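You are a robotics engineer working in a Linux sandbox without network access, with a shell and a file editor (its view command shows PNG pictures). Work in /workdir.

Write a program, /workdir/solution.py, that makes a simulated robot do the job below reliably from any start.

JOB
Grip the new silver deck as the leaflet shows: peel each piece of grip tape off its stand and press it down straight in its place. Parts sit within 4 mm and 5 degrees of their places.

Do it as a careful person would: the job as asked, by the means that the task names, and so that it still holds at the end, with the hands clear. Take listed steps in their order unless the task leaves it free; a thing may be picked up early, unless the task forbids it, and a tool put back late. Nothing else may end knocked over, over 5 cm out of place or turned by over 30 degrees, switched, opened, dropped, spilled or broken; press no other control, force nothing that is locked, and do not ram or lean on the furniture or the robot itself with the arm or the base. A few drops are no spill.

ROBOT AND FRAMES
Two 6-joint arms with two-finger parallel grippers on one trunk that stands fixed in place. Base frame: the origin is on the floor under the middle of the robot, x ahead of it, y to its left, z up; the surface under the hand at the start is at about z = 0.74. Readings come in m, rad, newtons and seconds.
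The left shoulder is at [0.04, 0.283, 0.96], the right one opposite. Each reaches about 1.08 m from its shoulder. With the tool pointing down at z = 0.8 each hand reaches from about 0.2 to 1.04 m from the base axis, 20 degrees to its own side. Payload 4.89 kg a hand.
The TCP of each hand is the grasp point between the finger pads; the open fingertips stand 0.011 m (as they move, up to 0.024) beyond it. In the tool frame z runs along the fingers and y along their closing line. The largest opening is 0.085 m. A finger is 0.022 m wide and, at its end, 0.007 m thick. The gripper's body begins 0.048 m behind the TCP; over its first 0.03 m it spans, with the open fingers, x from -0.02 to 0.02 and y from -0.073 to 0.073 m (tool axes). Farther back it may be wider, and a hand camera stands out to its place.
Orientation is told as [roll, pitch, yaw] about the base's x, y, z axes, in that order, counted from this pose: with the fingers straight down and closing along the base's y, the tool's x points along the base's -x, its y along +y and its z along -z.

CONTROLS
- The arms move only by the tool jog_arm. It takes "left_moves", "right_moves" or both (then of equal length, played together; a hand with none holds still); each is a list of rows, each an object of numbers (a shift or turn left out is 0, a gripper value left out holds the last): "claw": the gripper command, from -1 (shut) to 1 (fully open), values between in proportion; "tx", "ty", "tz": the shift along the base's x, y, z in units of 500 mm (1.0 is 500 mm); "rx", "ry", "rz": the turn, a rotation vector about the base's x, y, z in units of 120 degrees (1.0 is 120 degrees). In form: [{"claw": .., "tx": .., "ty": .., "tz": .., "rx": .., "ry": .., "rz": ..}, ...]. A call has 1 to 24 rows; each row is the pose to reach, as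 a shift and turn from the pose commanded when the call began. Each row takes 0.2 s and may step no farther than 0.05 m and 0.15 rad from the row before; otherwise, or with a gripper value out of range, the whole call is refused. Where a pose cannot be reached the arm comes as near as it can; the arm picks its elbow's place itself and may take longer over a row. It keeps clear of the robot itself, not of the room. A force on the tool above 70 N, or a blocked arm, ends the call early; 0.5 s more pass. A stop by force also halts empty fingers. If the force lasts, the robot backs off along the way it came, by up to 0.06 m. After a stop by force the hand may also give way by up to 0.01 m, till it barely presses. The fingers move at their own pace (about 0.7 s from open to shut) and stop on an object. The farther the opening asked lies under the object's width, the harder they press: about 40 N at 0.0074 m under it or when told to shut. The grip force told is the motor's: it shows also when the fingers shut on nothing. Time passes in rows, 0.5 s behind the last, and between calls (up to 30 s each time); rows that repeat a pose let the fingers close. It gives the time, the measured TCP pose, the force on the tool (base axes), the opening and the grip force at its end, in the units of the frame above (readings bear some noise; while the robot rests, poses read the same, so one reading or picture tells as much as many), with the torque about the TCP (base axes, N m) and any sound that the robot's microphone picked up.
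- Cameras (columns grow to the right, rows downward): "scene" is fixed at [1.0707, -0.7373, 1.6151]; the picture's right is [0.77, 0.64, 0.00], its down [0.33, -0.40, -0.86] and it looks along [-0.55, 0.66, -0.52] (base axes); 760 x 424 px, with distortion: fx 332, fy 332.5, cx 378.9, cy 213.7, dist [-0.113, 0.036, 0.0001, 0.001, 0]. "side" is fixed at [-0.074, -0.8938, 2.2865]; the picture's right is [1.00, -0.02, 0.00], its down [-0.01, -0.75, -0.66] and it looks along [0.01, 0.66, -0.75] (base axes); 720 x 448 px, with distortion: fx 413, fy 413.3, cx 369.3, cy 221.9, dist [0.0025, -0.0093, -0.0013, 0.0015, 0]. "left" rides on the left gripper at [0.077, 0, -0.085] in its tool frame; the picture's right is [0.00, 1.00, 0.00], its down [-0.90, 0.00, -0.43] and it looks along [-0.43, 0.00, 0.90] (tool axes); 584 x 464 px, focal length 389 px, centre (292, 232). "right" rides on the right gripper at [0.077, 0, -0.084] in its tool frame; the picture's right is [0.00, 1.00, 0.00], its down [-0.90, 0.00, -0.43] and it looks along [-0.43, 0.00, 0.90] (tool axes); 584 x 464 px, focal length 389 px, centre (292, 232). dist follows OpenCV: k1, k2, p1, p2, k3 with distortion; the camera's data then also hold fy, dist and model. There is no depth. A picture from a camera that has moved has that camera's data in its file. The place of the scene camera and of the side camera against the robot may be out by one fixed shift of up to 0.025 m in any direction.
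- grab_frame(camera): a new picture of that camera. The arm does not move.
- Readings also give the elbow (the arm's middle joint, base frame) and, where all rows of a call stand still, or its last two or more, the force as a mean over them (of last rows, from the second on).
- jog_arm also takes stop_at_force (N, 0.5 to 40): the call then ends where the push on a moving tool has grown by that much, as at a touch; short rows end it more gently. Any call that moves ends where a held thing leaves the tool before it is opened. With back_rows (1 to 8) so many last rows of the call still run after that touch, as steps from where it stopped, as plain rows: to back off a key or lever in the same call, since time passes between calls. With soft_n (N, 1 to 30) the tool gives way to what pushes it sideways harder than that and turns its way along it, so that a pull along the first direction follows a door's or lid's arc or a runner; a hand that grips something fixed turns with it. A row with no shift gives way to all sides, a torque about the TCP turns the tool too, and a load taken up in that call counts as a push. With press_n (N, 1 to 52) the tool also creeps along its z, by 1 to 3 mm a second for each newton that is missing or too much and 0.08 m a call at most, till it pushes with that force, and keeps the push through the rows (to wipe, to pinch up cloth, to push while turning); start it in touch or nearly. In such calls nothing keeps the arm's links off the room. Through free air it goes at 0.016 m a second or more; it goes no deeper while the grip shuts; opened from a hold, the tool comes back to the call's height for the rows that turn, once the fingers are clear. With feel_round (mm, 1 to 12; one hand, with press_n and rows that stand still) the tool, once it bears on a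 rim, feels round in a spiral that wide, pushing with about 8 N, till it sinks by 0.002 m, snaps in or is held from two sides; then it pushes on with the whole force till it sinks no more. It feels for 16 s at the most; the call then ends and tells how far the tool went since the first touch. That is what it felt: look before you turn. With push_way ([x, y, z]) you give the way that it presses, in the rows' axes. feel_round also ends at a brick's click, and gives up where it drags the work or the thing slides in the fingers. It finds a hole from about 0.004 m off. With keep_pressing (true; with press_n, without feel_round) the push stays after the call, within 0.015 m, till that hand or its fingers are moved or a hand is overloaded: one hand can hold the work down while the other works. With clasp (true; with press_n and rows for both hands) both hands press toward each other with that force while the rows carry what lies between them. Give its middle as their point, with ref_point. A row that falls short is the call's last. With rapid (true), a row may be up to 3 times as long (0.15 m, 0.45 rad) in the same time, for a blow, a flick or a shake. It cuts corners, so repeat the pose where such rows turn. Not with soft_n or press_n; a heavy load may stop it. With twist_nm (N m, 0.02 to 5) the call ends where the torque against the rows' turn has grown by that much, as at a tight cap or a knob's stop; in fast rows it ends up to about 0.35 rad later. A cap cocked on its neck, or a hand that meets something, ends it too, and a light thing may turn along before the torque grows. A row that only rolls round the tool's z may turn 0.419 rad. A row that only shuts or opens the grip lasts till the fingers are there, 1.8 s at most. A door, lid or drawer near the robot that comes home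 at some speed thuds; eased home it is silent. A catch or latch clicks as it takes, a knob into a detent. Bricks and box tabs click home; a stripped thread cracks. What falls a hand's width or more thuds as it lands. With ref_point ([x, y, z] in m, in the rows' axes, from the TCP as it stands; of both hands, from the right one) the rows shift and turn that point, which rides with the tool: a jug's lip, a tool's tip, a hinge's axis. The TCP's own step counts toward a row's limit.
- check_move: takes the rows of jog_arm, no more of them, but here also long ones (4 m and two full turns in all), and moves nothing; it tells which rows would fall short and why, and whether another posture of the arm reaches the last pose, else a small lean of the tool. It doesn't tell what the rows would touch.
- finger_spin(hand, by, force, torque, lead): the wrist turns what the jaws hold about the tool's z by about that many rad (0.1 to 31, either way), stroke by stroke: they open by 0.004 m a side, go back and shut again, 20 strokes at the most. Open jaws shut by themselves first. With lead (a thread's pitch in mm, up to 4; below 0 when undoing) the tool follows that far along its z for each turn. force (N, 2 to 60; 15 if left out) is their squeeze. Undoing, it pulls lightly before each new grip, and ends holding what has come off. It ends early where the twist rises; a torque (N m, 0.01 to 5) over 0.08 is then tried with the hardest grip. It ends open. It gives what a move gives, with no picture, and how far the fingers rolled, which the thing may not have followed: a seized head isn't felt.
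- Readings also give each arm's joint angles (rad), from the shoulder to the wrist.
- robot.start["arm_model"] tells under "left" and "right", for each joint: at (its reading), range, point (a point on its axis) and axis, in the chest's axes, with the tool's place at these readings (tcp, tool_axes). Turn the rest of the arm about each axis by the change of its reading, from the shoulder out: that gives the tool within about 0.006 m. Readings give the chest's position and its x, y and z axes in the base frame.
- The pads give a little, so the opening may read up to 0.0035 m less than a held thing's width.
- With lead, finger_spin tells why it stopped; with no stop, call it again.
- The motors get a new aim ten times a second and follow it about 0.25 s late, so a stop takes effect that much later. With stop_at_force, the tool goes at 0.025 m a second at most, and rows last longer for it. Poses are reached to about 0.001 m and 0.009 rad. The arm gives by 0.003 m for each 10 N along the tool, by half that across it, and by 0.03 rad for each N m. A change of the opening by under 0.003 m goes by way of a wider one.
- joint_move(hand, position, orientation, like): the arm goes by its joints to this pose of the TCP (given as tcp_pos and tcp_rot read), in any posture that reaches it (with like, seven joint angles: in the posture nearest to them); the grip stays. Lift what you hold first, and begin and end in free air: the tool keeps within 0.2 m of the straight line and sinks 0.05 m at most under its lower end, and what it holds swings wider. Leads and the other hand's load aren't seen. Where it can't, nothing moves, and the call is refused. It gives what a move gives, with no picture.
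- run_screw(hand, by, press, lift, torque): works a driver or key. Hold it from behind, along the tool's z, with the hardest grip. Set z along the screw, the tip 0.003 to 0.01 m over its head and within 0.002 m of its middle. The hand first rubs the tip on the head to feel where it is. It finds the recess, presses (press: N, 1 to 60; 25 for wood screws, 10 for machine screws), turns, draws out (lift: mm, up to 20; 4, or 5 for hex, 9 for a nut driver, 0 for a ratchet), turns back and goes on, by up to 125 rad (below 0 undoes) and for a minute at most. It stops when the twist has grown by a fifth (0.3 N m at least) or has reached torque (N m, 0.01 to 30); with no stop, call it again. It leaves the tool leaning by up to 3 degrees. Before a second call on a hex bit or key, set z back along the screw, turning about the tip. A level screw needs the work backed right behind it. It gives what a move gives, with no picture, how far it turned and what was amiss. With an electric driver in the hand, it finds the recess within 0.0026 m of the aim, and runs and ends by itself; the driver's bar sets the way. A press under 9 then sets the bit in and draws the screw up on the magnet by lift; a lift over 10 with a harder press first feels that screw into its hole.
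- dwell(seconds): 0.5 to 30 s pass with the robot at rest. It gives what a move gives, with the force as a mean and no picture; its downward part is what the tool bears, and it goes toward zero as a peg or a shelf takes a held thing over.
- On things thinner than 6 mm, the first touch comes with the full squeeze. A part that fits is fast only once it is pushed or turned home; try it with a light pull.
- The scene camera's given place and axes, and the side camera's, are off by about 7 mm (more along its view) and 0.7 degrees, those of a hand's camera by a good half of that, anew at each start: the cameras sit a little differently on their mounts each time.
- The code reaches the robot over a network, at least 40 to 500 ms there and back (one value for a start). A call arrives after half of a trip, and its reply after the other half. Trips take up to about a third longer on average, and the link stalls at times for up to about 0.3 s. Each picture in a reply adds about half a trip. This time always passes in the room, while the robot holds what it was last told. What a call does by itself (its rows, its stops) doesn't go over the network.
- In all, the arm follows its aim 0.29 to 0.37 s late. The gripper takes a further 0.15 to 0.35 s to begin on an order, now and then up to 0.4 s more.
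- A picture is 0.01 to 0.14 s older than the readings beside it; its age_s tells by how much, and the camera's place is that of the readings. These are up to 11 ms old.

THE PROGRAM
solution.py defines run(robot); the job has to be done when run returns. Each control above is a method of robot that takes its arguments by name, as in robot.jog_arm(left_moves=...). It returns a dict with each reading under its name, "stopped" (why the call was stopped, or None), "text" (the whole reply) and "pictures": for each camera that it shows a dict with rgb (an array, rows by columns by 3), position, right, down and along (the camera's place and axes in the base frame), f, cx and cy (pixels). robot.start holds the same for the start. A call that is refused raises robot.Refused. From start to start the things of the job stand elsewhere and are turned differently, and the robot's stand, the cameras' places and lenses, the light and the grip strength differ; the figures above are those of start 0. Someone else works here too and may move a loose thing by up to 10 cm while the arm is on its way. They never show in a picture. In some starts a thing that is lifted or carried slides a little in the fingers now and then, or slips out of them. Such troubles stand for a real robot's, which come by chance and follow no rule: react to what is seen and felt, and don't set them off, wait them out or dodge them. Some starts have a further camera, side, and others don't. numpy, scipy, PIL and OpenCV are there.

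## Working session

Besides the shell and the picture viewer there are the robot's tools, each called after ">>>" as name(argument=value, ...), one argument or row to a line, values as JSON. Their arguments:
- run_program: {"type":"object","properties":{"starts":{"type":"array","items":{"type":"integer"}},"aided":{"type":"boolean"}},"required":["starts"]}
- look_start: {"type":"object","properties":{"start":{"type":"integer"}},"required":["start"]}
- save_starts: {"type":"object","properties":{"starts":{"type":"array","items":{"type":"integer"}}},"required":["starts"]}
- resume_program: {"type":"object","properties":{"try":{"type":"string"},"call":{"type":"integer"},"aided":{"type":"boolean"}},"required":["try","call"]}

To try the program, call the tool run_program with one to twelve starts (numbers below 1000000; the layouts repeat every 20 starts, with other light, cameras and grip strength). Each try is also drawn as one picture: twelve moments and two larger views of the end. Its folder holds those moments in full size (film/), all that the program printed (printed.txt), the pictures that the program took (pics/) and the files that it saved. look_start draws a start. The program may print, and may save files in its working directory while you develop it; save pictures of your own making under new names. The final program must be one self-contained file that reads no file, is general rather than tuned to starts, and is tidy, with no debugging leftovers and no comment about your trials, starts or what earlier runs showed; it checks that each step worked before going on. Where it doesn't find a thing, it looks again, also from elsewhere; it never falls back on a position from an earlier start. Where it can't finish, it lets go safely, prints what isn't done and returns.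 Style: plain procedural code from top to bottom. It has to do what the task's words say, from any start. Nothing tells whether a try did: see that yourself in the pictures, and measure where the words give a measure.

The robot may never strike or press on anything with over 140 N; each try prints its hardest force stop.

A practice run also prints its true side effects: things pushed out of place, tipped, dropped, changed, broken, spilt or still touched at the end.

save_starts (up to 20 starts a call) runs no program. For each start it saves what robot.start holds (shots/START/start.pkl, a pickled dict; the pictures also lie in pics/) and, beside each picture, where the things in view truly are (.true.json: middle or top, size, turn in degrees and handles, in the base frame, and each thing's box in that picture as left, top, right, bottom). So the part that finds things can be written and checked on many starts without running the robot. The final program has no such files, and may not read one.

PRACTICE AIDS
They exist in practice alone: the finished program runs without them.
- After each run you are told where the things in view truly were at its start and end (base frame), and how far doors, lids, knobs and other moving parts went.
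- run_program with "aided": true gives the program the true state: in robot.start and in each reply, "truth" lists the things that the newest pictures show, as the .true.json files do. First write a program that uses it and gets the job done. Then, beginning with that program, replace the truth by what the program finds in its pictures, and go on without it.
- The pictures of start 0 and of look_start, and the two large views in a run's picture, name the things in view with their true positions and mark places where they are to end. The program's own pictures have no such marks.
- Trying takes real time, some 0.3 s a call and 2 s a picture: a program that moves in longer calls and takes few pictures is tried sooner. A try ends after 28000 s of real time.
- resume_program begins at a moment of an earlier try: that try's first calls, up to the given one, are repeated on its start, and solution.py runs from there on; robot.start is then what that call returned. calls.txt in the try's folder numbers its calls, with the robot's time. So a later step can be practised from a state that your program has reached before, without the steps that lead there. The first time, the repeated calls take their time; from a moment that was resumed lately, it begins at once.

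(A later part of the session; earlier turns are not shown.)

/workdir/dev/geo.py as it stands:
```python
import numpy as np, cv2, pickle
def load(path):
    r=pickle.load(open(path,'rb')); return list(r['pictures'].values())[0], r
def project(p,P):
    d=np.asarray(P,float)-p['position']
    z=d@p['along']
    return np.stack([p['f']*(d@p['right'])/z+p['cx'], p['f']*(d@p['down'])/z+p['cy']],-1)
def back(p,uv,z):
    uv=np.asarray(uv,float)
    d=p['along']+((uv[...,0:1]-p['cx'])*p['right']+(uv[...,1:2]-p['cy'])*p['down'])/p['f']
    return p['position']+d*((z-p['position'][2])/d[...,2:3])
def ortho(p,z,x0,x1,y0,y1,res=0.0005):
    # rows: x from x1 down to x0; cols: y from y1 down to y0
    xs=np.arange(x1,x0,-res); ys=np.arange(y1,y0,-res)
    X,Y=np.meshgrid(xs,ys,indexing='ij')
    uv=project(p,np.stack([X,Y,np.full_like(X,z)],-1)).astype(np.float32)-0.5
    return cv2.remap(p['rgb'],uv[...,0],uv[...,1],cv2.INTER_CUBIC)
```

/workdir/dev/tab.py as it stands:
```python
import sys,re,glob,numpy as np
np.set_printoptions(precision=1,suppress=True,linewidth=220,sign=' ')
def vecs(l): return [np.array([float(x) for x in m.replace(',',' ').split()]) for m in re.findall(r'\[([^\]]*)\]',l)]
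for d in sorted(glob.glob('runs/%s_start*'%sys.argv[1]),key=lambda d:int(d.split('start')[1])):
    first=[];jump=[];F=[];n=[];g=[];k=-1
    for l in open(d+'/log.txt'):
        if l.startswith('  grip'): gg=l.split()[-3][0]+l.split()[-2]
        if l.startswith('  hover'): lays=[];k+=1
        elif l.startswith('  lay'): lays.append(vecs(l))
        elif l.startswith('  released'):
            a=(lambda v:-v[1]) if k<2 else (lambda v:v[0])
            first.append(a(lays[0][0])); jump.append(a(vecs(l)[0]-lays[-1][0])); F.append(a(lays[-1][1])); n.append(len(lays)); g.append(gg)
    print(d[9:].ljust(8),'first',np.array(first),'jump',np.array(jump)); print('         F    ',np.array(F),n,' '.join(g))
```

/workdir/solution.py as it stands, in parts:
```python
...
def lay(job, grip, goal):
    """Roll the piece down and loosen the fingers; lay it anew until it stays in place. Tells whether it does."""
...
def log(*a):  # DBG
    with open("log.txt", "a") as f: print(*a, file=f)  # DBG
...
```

>>> run_program(
  starts=[40,41,42,43,44,46,48,51,52,54,57,58],
)

```text
start 40: the program ran to its end; ended at 778 s after 354 calls; force stops 0; side effects: none; picture: runs/027_start40/film.png
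truly, at the start (base frame, m): black grip tape strip middle [0.572, 0.367, 0.812], turned -90.0 degrees; black grip tape strip middle [0.57, 0.272, 0.812], turned -90.0 degrees; blue grip tape heel piece middle [0.571, -0.112, 0.811], turned -90.0 degrees; black grip tape chevron middle [0.571, 0.173, 0.811], turned -90.0 degrees; blue grip tape chevron middle [0.571, -0.297, 0.811], turned -90.0 degrees; red grip tape chevron middle [0.571, -0.015, 0.811], turned -90.0 degrees; blue grip tape chevron middle [0.571, -0.391, 0.811], turned -90.0 degrees; black grip tape chevron middle [0.571, -0.203, 0.811], turned -90.0 degrees; blue grip tape toe piece middle [0.571, 0.079, 0.811], turned -90.0 degrees; new silver scooter deck middle [0.751, -0.041, 0.856], turned -90.0 degrees; grease pot middle [0.826, -0.555, 0.762], turned -100.0 degrees; grip tape kit board middle [0.666, -0.02, 0.776], turned -90.0 degrees; threadlock dropper middle [0.926, -0.56, 0.779], turned 90.0 degrees
truly, at the end (base frame, m): black grip tape strip middle [0.72, 0.233, 0.78], turned -90.0 degrees; black grip tape strip middle [0.783, 0.233, 0.78], turned -90.0 degrees; blue grip tape heel piece middle [0.753, 0.155, 0.78], turned -90.0 degrees; black grip tape chevron middle [0.752, 0.109, 0.78], turned -90.0 degrees; blue grip tape chevron middle [0.751, 0.058, 0.78], turned -89.0 degrees; red grip tape chevron middle [0.751, 0.007, 0.78], turned -90.0 degrees; blue grip tape chevron middle [0.752, -0.044, 0.78], turned -90.0 degrees; black grip tape chevron middle [0.752, -0.094, 0.78], turned -90.0 degrees; blue grip tape toe piece middle [0.752, -0.144, 0.78], turned -90.0 degrees; white axle bolt pack middle [0.646, 0.65, 0.751], turned -86.0 degrees
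All nine pieces are pressed down in their places.

start 41: the program ran to its end; ended at 871 s after 364 calls; force stops 0; side effects: none; picture: runs/027_start41/film.png
truly, at the start (base frame, m): black grip tape strip middle [0.672, 0.367, 0.812], turned -90.0 degrees; black grip tape strip middle [0.67, 0.272, 0.812], turned -90.0 degrees; blue grip tape heel piece middle [0.671, -0.112, 0.811], turned -90.0 degrees; black grip tape chevron middle [0.671, 0.173, 0.811], turned -90.0 degrees; blue grip tape chevron middle [0.671, -0.297, 0.811], turned -90.0 degrees; red grip tape chevron middle [0.671, -0.015, 0.811], turned -90.0 degrees; blue grip tape chevron middle [0.671, -0.391, 0.811], turned -90.0 degrees; black grip tape chevron middle [0.671, -0.203, 0.811], turned -90.0 degrees; blue grip tape toe piece middle [0.671, 0.079, 0.811], turned -90.0 degrees; grip tape kit board middle [0.766, -0.02, 0.776], turned -90.0 degrees; new silver scooter deck middle [0.851, -0.041, 0.856], turned -90.0 degrees
truly, at the end (base frame, m): black grip tape strip middle [0.82, 0.234, 0.78], turned -90.0 degrees; black grip tape strip middle [0.884, 0.234, 0.78], turned -90.0 degrees; blue grip tape heel piece middle [0.851, 0.156, 0.78], turned -90.0 degrees; black grip tape chevron middle [0.85, 0.109, 0.78], turned -91.0 degrees; blue grip tape chevron middle [0.851, 0.059, 0.78], turned -90.0 degrees; red grip tape chevron middle [0.852, 0.008, 0.78], turned -90.0 degrees; blue grip tape chevron middle [0.851, -0.043, 0.78], turned -91.0 degrees; black grip tape chevron middle [0.852, -0.094, 0.78], turned -90.0 degrees; blue grip tape toe piece middle [0.852, -0.144, 0.78], turned -90.0 degrees; white axle bolt pack middle [0.746,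 0.65, 0.751], turned -86.0 degrees
All nine pieces are pressed down in their places.

start 42: the program ran to its end; ended at 906 s after 389 calls; force stops 0; side effects: none; picture: runs/027_start42/film.png
truly, at the start (base frame, m): black grip tape strip middle [0.622, 0.367, 0.812], turned -90.0 degrees; black grip tape strip middle [0.62, 0.272, 0.812], turned -90.0 degrees; blue grip tape heel piece middle [0.621, -0.112, 0.811], turned -90.0 degrees; black grip tape chevron middle [0.621, 0.173, 0.811], turned -90.0 degrees; blue grip tape chevron middle [0.621, -0.297, 0.811], turned -90.0 degrees; red grip tape chevron middle [0.621, -0.015, 0.811], turned -90.0 degrees; blue grip tape chevron middle [0.621, -0.391, 0.811], turned -90.0 degrees; black grip tape chevron middle [0.621, -0.203, 0.811], turned -90.0 degrees; blue grip tape toe piece middle [0.621, 0.079, 0.811], turned -90.0 degrees; grip tape kit board middle [0.716, -0.02, 0.776], turned -90.0 degrees; grease pot middle [0.876, -0.555, 0.762], turned -100.0 degrees; new silver scooter deck middle [0.801, -0.041, 0.856], turned -90.0 degrees
truly, at the end (base frame, m): black grip tape strip middle [0.768, 0.234, 0.78], turned -90.0 degrees; black grip tape strip middle [0.832, 0.234, 0.78], turned -91.0 degrees; blue grip tape heel piece middle [0.802, 0.156, 0.78], turned -90.0 degrees; black grip tape chevron middle [0.801, 0.109, 0.78], turned -90.0 degrees; blue grip tape chevron middle [0.801, 0.058, 0.78], turned -91.0 degrees; red grip tape chevron middle [0.802, 0.008, 0.78], turned -90.0 degrees; blue grip tape chevron middle [0.802, -0.043, 0.781], turned -90.0 degrees; black grip tape chevron middle [0.801, -0.092, 0.78], turned -90.0 degrees; blue grip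 tape toe piece middle [0.801, -0.144, 0.78], turned -90.0 degrees; white axle bolt pack middle [0.696, 0.65, 0.751], turned -86.0 degrees
All nine pieces are pressed down in their places.

start 43: the program ran to its end; ended at 817 s after 367 calls; force stops 0; side effects: none; picture: runs/027_start43/film.png
truly, at the start (base frame, m): black grip tape strip middle [0.722, 0.467, 0.812], turned -90.0 degrees; black grip tape strip middle [0.72, 0.372, 0.812], turned -90.0 degrees; blue grip tape heel piece middle [0.721, -0.012, 0.811], turned -90.0 degrees; black grip tape chevron middle [0.721, 0.272, 0.811], turned -90.0 degrees; blue grip tape chevron middle [0.721, -0.198, 0.811], turned -90.0 degrees; red grip tape chevron middle [0.721, 0.084, 0.811], turned -90.0 degrees; blue grip tape chevron middle [0.721, -0.292, 0.811], turned -90.0 degrees; black grip tape chevron middle [0.721, -0.104, 0.811], turned -90.0 degrees; blue grip tape toe piece middle [0.721, 0.179, 0.811], turned -90.0 degrees; grip tape kit board middle [0.816, 0.08, 0.776], turned -90.0 degrees
truly, at the end (base frame, m): black grip tape strip middle [0.87, 0.332, 0.78], turned -90.0 degrees; black grip tape strip middle [0.933, 0.333, 0.78], turned -90.0 degrees; blue grip tape heel piece middle [0.903, 0.255, 0.78], turned -90.0 degrees; black grip tape chevron middle [0.903, 0.207, 0.78], turned -90.0 degrees; blue grip tape chevron middle [0.903, 0.157, 0.78], turned -90.0 degrees; red grip tape chevron middle [0.901, 0.106, 0.78], turned -90.0 degrees; blue grip tape chevron middle [0.902, 0.056, 0.781], turned -90.0 degrees; black grip tape chevron middle [0.901, 0.006, 0.78], turned -90.0 degrees; blue grip tape toe piece middle [0.901, -0.045, 0.78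], turned -91.0 degrees
All nine pieces are pressed down in their places.

start 44: the program ran to its end; ended at 871 s after 358 calls; force stops 0; side effects: none; picture: runs/027_start44/film.png
truly, at the start (base frame, m): black grip tape strip middle [0.622, 0.317, 0.812], turned -90.0 degrees; black grip tape strip middle [0.62, 0.222, 0.812], turned -90.0 degrees; blue grip tape heel piece middle [0.621, -0.162, 0.811], turned -90.0 degrees; black grip tape chevron middle [0.621, 0.123, 0.811], turned -90.0 degrees; blue grip tape chevron middle [0.621, -0.347, 0.811], turned -90.0 degrees; red grip tape chevron middle [0.621, -0.065, 0.811], turned -90.0 degrees; blue grip tape chevron middle [0.621, -0.441, 0.811], turned -90.0 degrees; black grip tape chevron middle [0.621, -0.253, 0.811], turned -90.0 degrees; blue grip tape toe piece middle [0.621, 0.029, 0.811], turned -90.0 degrees; grip tape kit board middle [0.716, -0.07, 0.776], turned -90.0 degrees; new silver scooter deck middle [0.801, -0.091, 0.856], turned -90.0 degrees
truly, at the end (base frame, m): black grip tape strip middle [0.769, 0.184, 0.78], turned -90.0 degrees; black grip tape strip middle [0.833, 0.184, 0.78], turned -90.0 degrees; blue grip tape heel piece middle [0.802, 0.106, 0.78], turned -90.0 degrees; black grip tape chevron middle [0.802, 0.058, 0.78], turned -90.0 degrees; blue grip tape chevron middle [0.802, 0.008, 0.78], turned -90.0 degrees; red grip tape chevron middle [0.803, -0.041, 0.781], turned -90.0 degrees; blue grip tape chevron middle [0.801, -0.094, 0.78], turned -90.0 degrees; black grip tape chevron middle [0.801, -0.143, 0.78], turned -90.0 degrees; blue grip tape toe piece middle [0.802, -0.193, 0.78], turned -90.0 degrees; white axle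 bolt pack middle [0.696, 0.6, 0.751], turned -86.0 degrees
All nine pieces are pressed down in their places.

start 46: the program ran to its end; ended at 929 s after 386 calls; force stops 0; side effects: none; picture: runs/027_start46/film.png
truly, at the start (base frame, m): black grip tape strip middle [0.672, 0.467, 0.812], turned -90.0 degrees; black grip tape strip middle [0.67, 0.372, 0.812], turned -90.0 degrees; blue grip tape heel piece middle [0.671, -0.012, 0.811], turned -90.0 degrees; black grip tape chevron middle [0.671, 0.272, 0.811], turned -90.0 degrees; blue grip tape chevron middle [0.671, -0.198, 0.811], turned -90.0 degrees; red grip tape chevron middle [0.671, 0.084, 0.811], turned -90.0 degrees; blue grip tape chevron middle [0.671, -0.292, 0.811], turned -90.0 degrees; black grip tape chevron middle [0.671, -0.104, 0.811], turned -90.0 degrees; blue grip tape toe piece middle [0.671, 0.179, 0.811], turned -90.0 degrees; grip tape kit board middle [0.766, 0.08, 0.776], turned -90.0 degrees; new silver scooter deck middle [0.851, 0.059, 0.856], turned -90.0 degrees
truly, at the end (base frame, m): black grip tape strip middle [0.819, 0.333, 0.78], turned -90.0 degrees; black grip tape strip middle [0.882, 0.332, 0.78], turned -90.0 degrees; blue grip tape heel piece middle [0.85, 0.255, 0.78], turned -90.0 degrees; black grip tape chevron middle [0.853, 0.208, 0.78], turned -90.0 degrees; blue grip tape chevron middle [0.853, 0.156, 0.78], turned -90.0 degrees; red grip tape chevron middle [0.853, 0.105, 0.78], turned -90.0 degrees; blue grip tape chevron middle [0.85, 0.056, 0.78], turned -90.0 degrees; black grip tape chevron middle [0.851, 0.006, 0.78], turned -90.0 degrees; blue grip tape toe piece middle [0.852, -0.044, 0.78], turned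 -90.0 degrees
All nine pieces are pressed down in their places.

start 48: the program ran to its end; ended at 950 s after 384 calls; force stops 0; side effects: none; picture: runs/027_start48/film.png
truly, at the start (base frame, m): black grip tape strip middle [0.572, 0.317, 0.812], turned -90.0 degrees; black grip tape strip middle [0.57, 0.222, 0.812], turned -90.0 degrees; blue grip tape heel piece middle [0.571, -0.162, 0.811], turned -90.0 degrees; black grip tape chevron middle [0.571, 0.122, 0.811], turned -90.0 degrees; blue grip tape chevron middle [0.571, -0.348, 0.811], turned -90.0 degrees; red grip tape chevron middle [0.571, -0.066, 0.811], turned -90.0 degrees; blue grip tape chevron middle [0.571, -0.442, 0.811], turned -90.0 degrees; black grip tape chevron middle [0.571, -0.254, 0.811], turned -90.0 degrees; blue grip tape toe piece middle [0.571, 0.029, 0.811], turned -90.0 degrees; grease pot middle [0.826, -0.605, 0.762], turned -100.0 degrees; new silver scooter deck middle [0.751, -0.091, 0.856], turned -90.0 degrees; grip tape kit board middle [0.666, -0.07, 0.776], turned -90.0 degrees; threadlock dropper middle [0.926, -0.61, 0.779], turned 90.0 degrees
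truly, at the end (base frame, m): black grip tape strip middle [0.721, 0.184, 0.78], turned -90.0 degrees; black grip tape strip middle [0.783, 0.183, 0.78], turned -90.0 degrees; blue grip tape heel piece middle [0.752, 0.106, 0.78], turned -90.0 degrees; black grip tape chevron middle [0.752, 0.058, 0.78], turned -90.0 degrees; blue grip tape chevron middle [0.752, 0.007, 0.78], turned -90.0 degrees; red grip tape chevron middle [0.75, -0.043, 0.78], turned -90.0 degrees; blue grip tape chevron middle [0.752, -0.094, 0.78], turned -90.0 degrees; black grip tape chevron middle [0.752, -0.144, 0.78], turned -90.0 degrees; blue grip tape toe piece middle [0.752, -0.194, 0.78], turned -90.0 degrees; white axle bolt pack middle [0.646, 0.6, 0.751], turned -86.0 degrees
All nine pieces are pressed down in their places.

start 51: the program ran to its end; ended at 856 s after 377 calls; force stops 0; side effects: none; picture: runs/027_start51/film.png
truly, at the start (base frame, m): black grip tape strip middle [0.572, 0.267, 0.812], turned -90.0 degrees; black grip tape strip middle [0.57, 0.172, 0.812], turned -90.0 degrees; blue grip tape heel piece middle [0.571, -0.212, 0.811], turned -90.0 degrees; black grip tape chevron middle [0.571, 0.073, 0.811], turned -90.0 degrees; blue grip tape chevron middle [0.571, -0.397, 0.811], turned -90.0 degrees; red grip tape chevron middle [0.571, -0.115, 0.811], turned -90.0 degrees; blue grip tape chevron middle [0.571, -0.491, 0.811], turned -90.0 degrees; black grip tape chevron middle [0.571, -0.303, 0.811], turned -90.0 degrees; blue grip tape toe piece middle [0.571, -0.021, 0.811], turned -90.0 degrees; grease pot middle [0.826, -0.655, 0.762], turned -100.0 degrees; new silver scooter deck middle [0.751, -0.141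, 0.856], turned -90.0 degrees; grip tape kit board middle [0.666, -0.12, 0.776], turned -90.0 degrees
truly, at the end (base frame, m): black grip tape strip middle [0.72, 0.132, 0.78], turned -90.0 degrees; black grip tape strip middle [0.783, 0.132, 0.78], turned -90.0 degrees; blue grip tape heel piece middle [0.753, 0.056, 0.78], turned -90.0 degrees; black grip tape chevron middle [0.751, 0.008, 0.78], turned -91.0 degrees; blue grip tape chevron middle [0.752, -0.041, 0.78], turned -90.0 degrees; red grip tape chevron middle [0.75, -0.093, 0.78], turned -90.0 degrees; blue grip tape chevron middle [0.753, -0.143, 0.78], turned -90.0 degrees; black grip tape chevron middle [0.751, -0.192, 0.78], turned -90.0 degrees; blue grip tape toe piece middle [0.752, -0.245, 0.78], turned -90.0 degrees; white axle bolt pack middle [0.646, 0.55, 0.751], turned -86.0 degrees
All nine pieces are pressed down in their places.

start 52: the program ran to its end; ended at 924 s after 355 calls; force stops 0; side effects: none; picture: runs/027_start52/film.png
truly, at the start (base frame, m): black grip tape strip middle [0.672, 0.267, 0.812], turned -90.0 degrees; black grip tape strip middle [0.67, 0.172, 0.812], turned -90.0 degrees; blue grip tape heel piece middle [0.671, -0.212, 0.811], turned -90.0 degrees; black grip tape chevron middle [0.671, 0.072, 0.811], turned -90.0 degrees; blue grip tape chevron middle [0.671, -0.398, 0.811], turned -90.0 degrees; red grip tape chevron middle [0.671, -0.116, 0.811], turned -90.0 degrees; blue grip tape chevron middle [0.671, -0.492, 0.811], turned -90.0 degrees; black grip tape chevron middle [0.671, -0.304, 0.811], turned -90.0 degrees; blue grip tape toe piece middle [0.671, -0.021, 0.811], turned -90.0 degrees; new silver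 scooter deck middle [0.851, -0.141, 0.856], turned -90.0 degrees; grip tape kit board middle [0.766, -0.12, 0.776], turned -90.0 degrees
truly, at the end (base frame, m): black grip tape strip middle [0.82, 0.134, 0.78], turned -90.0 degrees; black grip tape strip middle [0.883, 0.134, 0.78], turned -90.0 degrees; blue grip tape heel piece middle [0.853, 0.056, 0.78], turned -90.0 degrees; black grip tape chevron middle [0.852, 0.008, 0.78], turned -90.0 degrees; blue grip tape chevron middle [0.853, -0.043, 0.78], turned -90.0 degrees; red grip tape chevron middle [0.852, -0.093, 0.78], turned -90.0 degrees; blue grip tape chevron middle [0.852, -0.144, 0.78], turned -90.0 degrees; black grip tape chevron middle [0.852, -0.194, 0.78], turned -90.0 degrees; blue grip tape toe piece middle [0.853, -0.244, 0.78], turned -90.0 degrees; white axle bolt pack middle [0.746, 0.55, 0.751], turned -86.0 degrees
All nine pieces are pressed down in their places.

start 54: the program ran to its end; ended at 944 s after 366 calls; force stops 0; side effects: none; picture: runs/027_start54/film.png
truly, at the start (base frame, m): black grip tape strip middle [0.722, 0.417, 0.812], turned -90.0 degrees; black grip tape strip middle [0.72, 0.322, 0.812], turned -90.0 degrees; blue grip tape heel piece middle [0.721, -0.062, 0.811], turned -90.0 degrees; black grip tape chevron middle [0.721, 0.223, 0.811], turned -90.0 degrees; blue grip tape chevron middle [0.721, -0.247, 0.811], turned -90.0 degrees; red grip tape chevron middle [0.721, 0.035, 0.811], turned -90.0 degrees; blue grip tape chevron middle [0.721, -0.341, 0.811], turned -90.0 degrees; black grip tape chevron middle [0.721, -0.153, 0.811], turned -90.0 degrees; blue grip tape toe piece middle [0.721, 0.129, 0.811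], turned -90.0 degrees; grip tape kit board middle [0.816, 0.03, 0.776], turned -90.0 degrees
truly, at the end (base frame, m): black grip tape strip middle [0.87, 0.283, 0.78], turned -90.0 degrees; black grip tape strip middle [0.933, 0.282, 0.78], turned -90.0 degrees; blue grip tape heel piece middle [0.903, 0.206, 0.78], turned -90.0 degrees; black grip tape chevron middle [0.901, 0.157, 0.78], turned -90.0 degrees; blue grip tape chevron middle [0.901, 0.108, 0.78], turned -90.0 degrees; red grip tape chevron middle [0.902, 0.057, 0.78], turned -90.0 degrees; blue grip tape chevron middle [0.901, 0.006, 0.78], turned -90.0 degrees; black grip tape chevron middle [0.904, -0.044, 0.78], turned -90.0 degrees; blue grip tape toe piece middle [0.901, -0.094, 0.78], turned -90.0 degrees
All nine pieces are pressed down in their places.

start 57: the program ran to its end; ended at 897 s after 358 calls; force stops 0; side effects: none; picture: runs/027_start57/film.png
truly, at the start (base frame, m): black grip tape strip middle [0.722, 0.267, 0.812], turned -90.0 degrees; black grip tape strip middle [0.72, 0.172, 0.812], turned -90.0 degrees; blue grip tape heel piece middle [0.721, -0.212, 0.811], turned -90.0 degrees; black grip tape chevron middle [0.721, 0.073, 0.811], turned -90.0 degrees; blue grip tape chevron middle [0.721, -0.397, 0.811], turned -90.0 degrees; red grip tape chevron middle [0.721, -0.115, 0.811], turned -90.0 degrees; blue grip tape chevron middle [0.721, -0.491, 0.811], turned -90.0 degrees; black grip tape chevron middle [0.721, -0.303, 0.811], turned -90.0 degrees; blue grip tape toe piece middle [0.721, -0.021, 0.811], turned -90.0 degrees
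truly, at the end (base frame, m): black grip tape strip middle [0.869, 0.133, 0.78], turned -89.0 degrees; black grip tape strip middle [0.933, 0.133, 0.78], turned -90.0 degrees; blue grip tape heel piece middle [0.901, 0.057, 0.78], turned -90.0 degrees; black grip tape chevron middle [0.901, 0.009, 0.78], turned -90.0 degrees; blue grip tape chevron middle [0.901, -0.041, 0.78], turned -91.0 degrees; red grip tape chevron middle [0.901, -0.092, 0.78], turned -90.0 degrees; blue grip tape chevron middle [0.902, -0.142, 0.78], turned -90.0 degrees; black grip tape chevron middle [0.903, -0.192, 0.78], turned -90.0 degrees; blue grip tape toe piece middle [0.901, -0.244, 0.78], turned -90.0 degrees; white axle bolt pack middle [0.796, 0.55, 0.751], turned -86.0 degrees
All nine pieces are pressed down in their places.

start 58: the program ran to its end; ended at 886 s after 359 calls; force stops 0; side effects: none; picture: runs/027_start58/film.png
truly, at the start (base frame, m): black grip tape strip middle [0.772, 0.367, 0.812], turned -90.0 degrees; black grip tape strip middle [0.77, 0.272, 0.812], turned -90.0 degrees; blue grip tape heel piece middle [0.771, -0.112, 0.811], turned -90.0 degrees; black grip tape chevron middle [0.771, 0.173, 0.811], turned -90.0 degrees; blue grip tape chevron middle [0.771, -0.297, 0.811], turned -90.0 degrees; red grip tape chevron middle [0.771, -0.015, 0.811], turned -90.0 degrees; blue grip tape chevron middle [0.771, -0.391, 0.811], turned -90.0 degrees; black grip tape chevron middle [0.771, -0.203, 0.811], turned -90.0 degrees; blue grip tape toe piece middle [0.771, 0.079, 0.811], turned -90.0 degrees
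truly, at the end (base frame, m): black grip tape strip middle [0.92, 0.233, 0.78], turned -90.0 degrees; black grip tape strip middle [0.983, 0.234, 0.78], turned -90.0 degrees; blue grip tape heel piece middle [0.951, 0.157, 0.78], turned -90.0 degrees; black grip tape chevron middle [0.951, 0.108, 0.78], turned -90.0 degrees; blue grip tape chevron middle [0.951, 0.058, 0.78], turned -90.0 degrees; red grip tape chevron middle [0.953, 0.007, 0.78], turned -90.0 degrees; blue grip tape chevron middle [0.95, -0.042, 0.78], turned -90.0 degrees; black grip tape chevron middle [0.952, -0.092, 0.78], turned -91.0 degrees; blue grip tape toe piece middle [0.951, -0.144, 0.78], turned -90.0 degrees
All nine pieces are pressed down in their places.
```

```bash
cd /workdir && python3 dev/stats.py 027; grep -H -B2 -A2 "STOP\|None" runs/027_start*/log.txt | cut -c1-200; python3 dev/tab.py 027
```

```text
strips 24 lays 1.21
  first        mean [ 0.2 -0.2 -0.3] sd [0.9 0.7 0.6] max [2.2 1.8 1.8]
  last         mean [-0.1 -0.1 -0.2] sd [0.7 0.5 0.6] max [1.4 1.3 1.7]
  jump         mean [-0.   0.2  0.1] sd [0.4 0.2 0.5] max [1.1 0.6 1.6]
  released     mean [-0.1  0.1 -0. ] sd [0.7 0.5 0.3] max [1.4 1.3 1. ]
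  press shift  mean [-0.1  0.3  0. ] sd [0.5 0.4 0.1] max [0.9 1.1 0.4]
  pressed      mean [-0.3  0.5  0. ] sd [0.7 0.6 0.3] max [2.1 1.7 1. ]
wide 84 lays 1.67
  first        mean [ 1.2 -0.3  0.1] sd [1.2 0.9 0.3] max [5.  2.2 1.4]
  last         mean [ 0.5 -0.1  0. ] sd [0.6 0.6 0.3] max [1.6 1.4 0.9]
  jump         mean [ 0.  0. -0.] sd [0.3 0.3 0.2] max [0.9 1.3 0.9]
  released     mean [ 0.5 -0.1 -0. ] sd [0.7 0.6 0.3] max [2.  1.5 1.1]
  press shift  mean [ 0.2  0.  -0.1] sd [0.2 0.3 0.2] max [1.  0.7 0.8]
  pressed      mean [ 0.8 -0.1 -0.1] sd [0.7 0.6 0.3] max [2.3 1.5 1. ]
start40  first [-0.1  0.5  0.9  0.4  0.5 -0.4  1.6  0.3  0.8] jump [-0.1 -0.2  0.2 -0.1 -0.   0.4  0.3 -0.1  0.4]
         F     [-0.2  0.4  0.1  0.2 -0.5 -1.9  1.5 -1.1 -1.1] [1, 1, 1, 1, 1, 1, 2, 1, 2] l25 l25 l0 l0 r-15 l0 r-25 r0 r0
start41  first [-0.5  0.1  0.6  1.9  0.7  3.6  1.9  0.5  0.6] jump [-0.1 -0.5 -0.3 -0.8 -0.8  0.2  0.2  0.6  0.6]
         F     [-0.2 -1.8  1.1 -0.5  1.7  3.  -1.3  0.  -0.7] [1, 1, 1, 2, 2, 3, 2, 1, 1] l25 l25 l0 l0 l0 l0 r0 r0 r0
start42  first [-0.2  1.8  2.1  0.7  3.9  2.9  1.   2.5  5. ] jump [ 0.  -0.4  0.4  0.3 -0.2  0.4 -0.1 -0.8 -0.4]
         F     [-1.4  0.2  4.3 -1.9  1.7  2.1  0.8  3.2 -0.3] [1, 2, 3, 1, 3, 2, 1, 2, 3] l25 l25 l0 l0 r0 l0 r-15 r0 r0
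start43  first [ 0.7 -0.4  4.  -0.2  1.3  0.4  1.1 -0.3  1.3] jump [-0.6 -0.4  0.3  0.2 -0.3 -0.4 -0.1  0.2  0.3]
         F     [-0.2  0.8  1.9 -1.2  2.1 -3.8 -2.4 -4.3  0. ] [1, 1, 2, 2, 1, 1, 1, 3, 2] l25 l25 l0 l0 l0 l0 l0 l0 r0
start44  first [-0.7 -0.7  0.6  0.8 -1.9  1.4  1.6 -0.4  0. ] jump [-0.   0.1 -0.  -0.   0.3 -0.   0.   0.2  0.3]
         F     [-2.1 -0.7  0.4  0.4 -0.7  2.1  0.6 -0.3  1.4] [1, 1, 2, 1, 2, 1, 2, 1, 1] l25 l25 l0 l0 r0 r0 r-15 r0 r0
start46  first [ 0.2  0.7 -0.1  1.7  1.3  1.8  1.4  0.2  1.3] jump [-0.2 -0.  -0.3  0.   0.3  0.1 -0.5  0.3 -0.3]
         F     [-1.4  1.  -0.5  4.2  3.2  2.4  2.7 -0.9 -0.3] [1, 2, 1, 4, 1, 4, 3, 1, 1] l25 l25 l0 l0 l0 l0 l0 l0 r0
start48  first [ 0.5  0.1 -0.1  0.5  1.5  2.5  0.9  4.6  0.9] jump [-0.6 -0.1 -0.5  0.   0.  -0.1  0.5 -0.2  0.2]
         F     [-4.   1.5  1.5 -0.4  2.6 -0.5  2.1  2.5 -2.7] [2, 1, 3, 1, 2, 2, 2, 3, 1] l25 l25 l0 l0 r-15 r0 r-35 r0 r0
start51  first [ 1.3  0.9  3.2 -0.5  1.3  1.1  3.1  0.8  3.9] jump [ 0.  -0.2 -0.2  0.5 -0.3 -0.2 -0.2 -0.3  0.1]
         F     [-0.1 -3.2  5.9 -0.1 -0.5  1.4  7.   0.3  6.6] [1, 1, 2, 1, 2, 2, 2, 2, 2] l25 l25 l0 l0 r-25 r0 r25 r-15 r0
start52  first [ 0.2  1.3  1.1  1.1  0.9  2.6  0.4  0.6  1.2] jump [-0.6 -0.2  0.1  0.3  0.   0.4 -0.1  0.2  0.3]
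         F     [-0.2  0.5 -0.4  1.8  0.5  3.5 -1.9  0.1 -1.9] [1, 2, 1, 2, 1, 2, 1, 1, 1] l25 l25 l0 l0 r0 r0 r0 r0 r0
start54  first [ 0.   0.8  1.2  0.1  0.6  2.8  0.4  1.8 -0.1] jump [-0.1 -0.1  0.3  0.4  0.1  0.5 -0.3 -0.  -0.2]
         F     [-0.  -2.5  4.1 -0.9  0.7  4.1 -0.2 -0.3 -0.6] [1, 1, 1, 1, 1, 2, 1, 5, 1] l25 l25 l0 l0 l0 l0 r0 r0 r0
start57  first [-1.4  0.1  1.   0.8  0.5 -0.4  0.2  2.7 -0.2] jump [-0.1 -0.  -0.5 -0.2  0.2  0.4  0.4  0.2 -0.1]
         F     [-0.5 -0.8 -0.4 -0.1 -0.9 -1.3  1.9  2.5  0.2] [2, 1, 1, 1, 2, 1, 1, 2, 1] l25 l25 l0 l0 r0 r0 r0 r0 r0
start58  first [ 0.2 -0.1  0.   0.7  1.1  1.7 -0.3  2.2  1.7] jump [-0.4 -0.1 -0.2 -0.2  0.1  0.5 -0.   0.1 -0.9]
         F     [-0.  -0.  -0.1 -0.2 -3.4  5.7  0.   2.   2.4] [1, 1, 1, 1, 1, 2, 1, 2, 2] l25 l25 l0 l0 l0 l0 r0 r0 r0
```

```bash
cd /workdir && cp solution.py dev/sol_027.py && cat > dev/tab3.py <<'EOF'
import sys,re,glob,numpy as np
np.set_printoptions(precision=2,suppress=True,linewidth=220,sign=' ')
def vecs(l): return [np.array([float(x) for x in m.replace(',',' ').split()]) for m in re.findall(r'\[([^\]]*)\]',l)]
Lo=[];O1=[];O2=[];P=[]
for d in sorted(glob.glob('runs/%s_start*'%sys.argv[1]),key=lambda d:int(d.split('start')[1])):
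    k=-1
    for l in open(d+'/log.txt'):
        if l.startswith('  hover'): k+=1; seq=[]
        elif l.startswith('  lay'): lay=vecs(l)[0]; seq.append('%s F%s'%(lay.round(1),vecs(l)[-1].round(0)))
        elif l.startswith('  loose'):
            v=vecs(l)[0]; Lo.append(v); cur=lay+v
            if np.hypot(*v[:2])>1.2 or abs(v[2])>1.5: print(d,k,'loose',v)
        elif l.startswith('  open'):
            v=vecs(l)[0]; (O1 if '0.022' in l else O2).append(v-cur)
            if np.hypot(*(v-cur)[:2])>1.2: print(d,k,l.strip(),v-cur)
            cur=v
        elif l.startswith('  released') and len(seq)>3: print(d,k,' | '.join(seq))
        elif l.startswith('  press '): P.append([float(l.split()[1]),float(l.split()[2])]+list(vecs(l)[0]))
for n,A in (('loose',Lo),('22',O1),('44',O2)):
    if len(A): A=np.array(A); print(n,len(A),A.mean(0),A.std(0),abs(A).max(0))
P=np.array(P)
for s in sorted(set(P[:,0])): Q=P[P[:,0]==s]; print(s,len(Q),Q.mean(0)[1:],Q.min(0)[1:],Q.max(0)[1:])
EOF
python3 dev/tab3.py 027; ls runs/027_start51/film
```

```text
runs/027_start42 3 loose [ 0.09  1.27  0.13]
runs/027_start44 0 open 0.022 [ 0.72  0.57 -1.95] [ 1.23 -0.08 -1.79]
runs/027_start44 0 open 0.044 [-0.81  0.58  0.51] [-1.53  0.01  2.46]
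runs/027_start46 3 [ 1.7 -0.6  0.4] F[ 1.  1.  1.] | [ 1.8  0.4 -0.1] F[ 5. -0.  1.] | [ 2.2  0.3 -0.1] F[ 4.  1.  0.] | [ 1.2  0.5  0.1] F[ 4. -1.  3.]
runs/027_start46 5 [ 1.8  0.4  0.3] F[ 0.  1.  0.] | [ 2.5 -0.8 -0. ] F[ 4.  1.  0.] | [ 1.6  1.1  0.2] F[ 5.  1.  2.] | [ 1.2 -1.   0.1] F[ 2. -2.  3.]
runs/027_start54 1 open 0.022 [ 1.23 -0.82 -1.7 ] [ 1.51 -0.15 -2.45]
runs/027_start54 1 open 0.044 [-0.31 -0.67  0.21] [-1.54  0.15  1.91]
runs/027_start54 7 [ 1.8  0.6  0.5] F[ 3.  3.  1.] | [ 2.1 -0.2 -0.3] F[ 4. -0.  0.] | [-2.   0.7  0.1] F[-1. -0.  3.] | [ 3.4 -0.2  0.1] F[ 1.  2.  1.] | [ 1.6 -0.7 -0.2] F[-0.  0.  4.]
runs/027_start58 0 open 0.044 [-0.69 -0.14  0.38] [-1.92  0.11  2.28]
loose 108 [ 0.01 -0.01  0.02] [ 0.25  0.23  0.21] [ 0.98  1.27  0.74]
22 108 [ 0.04  0.04 -0.11] [ 0.27  0.1   0.34] [ 1.51  0.65  2.45]
44 108 [-0.13  0.01  0.11] [ 0.29  0.09  0.4 ] [ 1.92  0.32  2.46]
55.0 25 [16.55 -4.82  1.23 21.24] [ 9.  -7.7 -5.6 10. ] [19.1 -1.6  5.5 27.1]
62.0 89 [16.34 -5.77 -0.77 21.65] [  9.  -10.   -6.    9.5] [ 19.6   0.6   5.6  27.5]
70.0 121 [15.3  -6.03  0.94 21.7 ] [  9.  -11.8  -6.5  10.2] [ 18.2   0.9   7.7  27.8]
80.0 204 [14.09 -6.24  0.18 22.26] [  9.  -11.8  -6.1  10.3] [16.6 -0.2  6.9 28.7]
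90.0 404 [11.99 -6.5   0.19 22.94] [  9.  -11.   -7.7  12.6] [14.6 -0.9  6.7 29.3]
00_0s.png
01_26s.png
02_87s.png
03_116s.png
04_153s.png
05_193s.png
06_281s.png
07_349s.png
08_439s.png
09_544s.png
10_751s.png
11_856s.png
```

View /workdir/runs/027_start51/film.png

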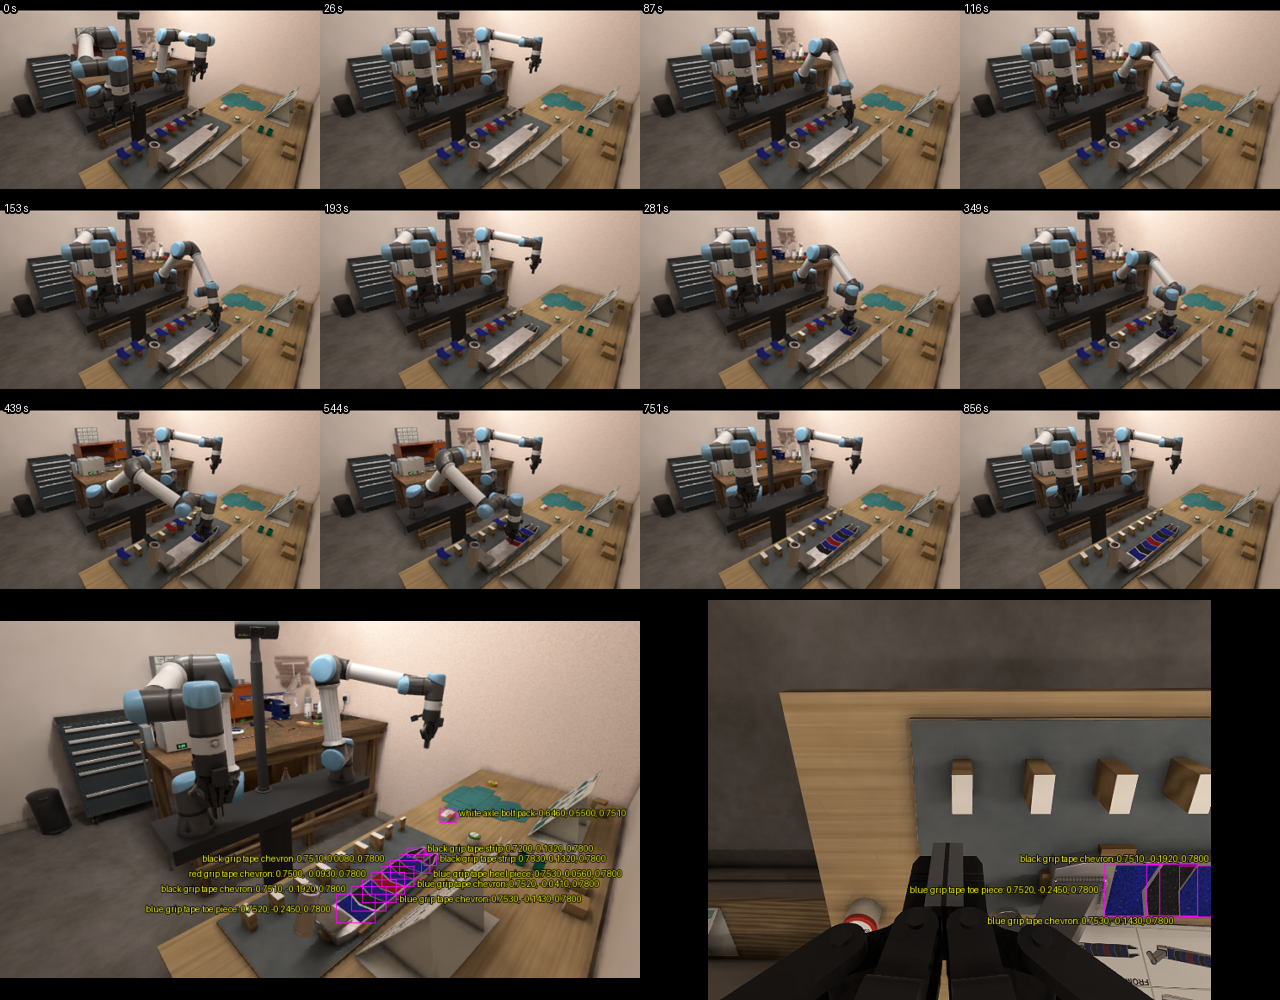

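```bash
cd /workdir && cat dev/leaf.py | head -80; ls -la tmp | head -60; ls runs | head -30 | tr '\n' ' '
```

```text
import sys; sys.path.insert(0,'/workdir/dev')
from geo import *
d='/workdir/runs/005_start0/'
P=[load(d+f'l{k}.pkl')[0]['rgb'][::-1,::-1].copy() for k in range(1,8)]
g=cv2.cvtColor(P[1],cv2.COLOR_RGB2GRAY).astype(float)
def line(pts,vertical,w=2):
    out=[]
    (x0,y0),(x1,y1)=pts
    for t in np.linspace(0,1,60):
        x=x0+(x1-x0)*t;y=y0+(y1-y0)*t
        yi=int(round(y));xi=int(round(x))
        if vertical:
            seg=g[yi,xi-w:xi+w+1]; wt=np.maximum(seg.max()-seg-10,0)+1e-6; out.append((xi-w+wt@np.arange(2*w+1)/wt.sum(),yi))
        else:
            seg=g[yi-w:yi+w+1,xi]; wt=np.maximum(seg.max()-seg-10,0)+1e-6; out.append((xi,yi-w+wt@np.arange(2*w+1)/wt.sum()))
    vx,vy,x,y=cv2.fitLine(np.float32(out),cv2.DIST_HUBER,0,.01,.01).ravel()
    return np.cross([x,y,1],[x+vx,y+vy,1])
Lf=line([(110,130),(116,345)],True,6); Rt=line([(492,130),(480,345)],True,4); T=line([(180,113),(430,115)],False,6); B=line([(125,354),(470,357)],False,4)
cs=[np.cross(a,b) for a,b in [(Lf,T),(Rt,T),(Rt,B),(Lf,B)]]; cs=np.float32([c[:2]/c[2] for c in cs]); print(cs)
W,Hh=2100,1400
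K=np.array([[389,0,291.5],[0,389,231.5],[0,0,1]])
H=cv2.getPerspectiveTransform(np.float32([[0,0],[1,0],[1,1],[0,1]]),cs); M=np.linalg.inv(K)@H
asp=np.linalg.norm(M[:,1])/np.linalg.norm(M[:,0]); print('aspect',asp, 'ortho', M[:,0]@M[:,1]/np.linalg.norm(M[:,1])/np.linalg.norm(M[:,0]))
H=cv2.getPerspectiveTransform(np.float32([[0,0],[W,0],[W,W*asp],[0,W*asp]]),cs)
S=np.array([[1,0,50],[0,1,530],[0,0,1.]]); H=H@S; W=2000
ref=cv2.warpPerspective(P[1],H,(W,500),flags=cv2.INTER_CUBIC|cv2.WARP_INVERSE_MAP)
acc=[]
sift=cv2.SIFT_create()
for im in P:
    big=cv2.resize(im,None,fx=4,fy=4,interpolation=cv2.INTER_CUBIC)
    k1,d1=sift.detectAndCompute(ref,None);k2,d2=sift.detectAndCompute(big,None)
    m=[a for a,b in cv2.BFMatcher().knnMatch(d1,d2,k=2) if a.distance<0.75*b.distance]
    Hm,_=cv2.findHomography(np.float32([k1[a.queryIdx].pt for a in m]),np.float32([k2[a.trainIdx].pt for a in m]),cv2.RANSAC,3)
    hp=lambda x:(lambda y:y-cv2.GaussianBlur(y,(0,0),20))(cv2.cvtColor(x,cv2.COLOR_RGB2GRAY).astype(np.float32))
    cc,Hm=cv2.findTransformECC(hp(ref),hp(big),Hm.astype(np.float32),cv2.MOTION_HOMOGRAPHY,(3,60,1e-6),None,3); print(cc)
    acc.append(cv2.warpPerspective(big,Hm,(W,500),flags=cv2.INTER_CUBIC|cv2.WARP_INVERSE_MAP).astype(float))
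av=np.mean(acc,0); np.save('tmp/leaf.npy',av)
o=np.clip((av/150)**0.6*255,0,255).astype(np.uint8)
cv2.imwrite('tmp/leaf.png',o[:,:,::-1])
cv2.imwrite('tmp/leaf2.png',cv2.resize(o[60:440,0:700,::-1],None,fx=2.5,fy=2.5,interpolation=cv2.INTER_CUBIC))
total 43884
drwxr-xr-x  2 agent agent     4096 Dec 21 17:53 .
drwxr-xr-x 10 agent agent     4096 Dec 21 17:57 ..
-rw-r--r--  1 agent agent  1501072 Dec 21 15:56 a0.png
-rw-r--r--  1 agent agent  1536227 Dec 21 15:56 a1.png
-rw-r--r--  1 agent agent  1352276 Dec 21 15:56 a23.png
-rw-r--r--  1 agent agent  2502310 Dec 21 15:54 all_left.png
-rw-r--r--  1 agent agent  2567796 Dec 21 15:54 all_right.png
-rw-r--r--  1 agent agent  3593366 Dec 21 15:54 all_scene.png
-rw-r--r--  1 agent agent 24000128 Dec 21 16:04 leaf.npy
-rw-r--r--  1 agent agent   805348 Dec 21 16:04 leaf.png
-rw-r--r--  1 agent agent  1028547 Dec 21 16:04 leaf2.png
-rw-r--r--  1 agent agent     1352 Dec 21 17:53 t1.py
-rw-r--r--  1 agent agent      776 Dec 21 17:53 t2.py
-rw-r--r--  1 agent agent  1479955 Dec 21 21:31 x.png
-rw-r--r--  1 agent agent  1325857 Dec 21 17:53 x1.png
-rw-r--r--  1 agent agent  1192704 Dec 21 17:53 x2.png
-rw-r--r--  1 agent agent  2004306 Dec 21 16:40 y.png
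002_start1 003_start0 004_start0 005_start0 006_start0 007_start0 008_start0 009_start0 010_start0 011_start0 012_start0 013_start0 015_start0 015_start11 015_start17 015_start18 015_start24 015_start3 016_start0 016_start1 016_start11 016_start14 016_start17 016_start18 016_start2 016_start3 016_start4 016_start5 016_start6 016_start7 
```

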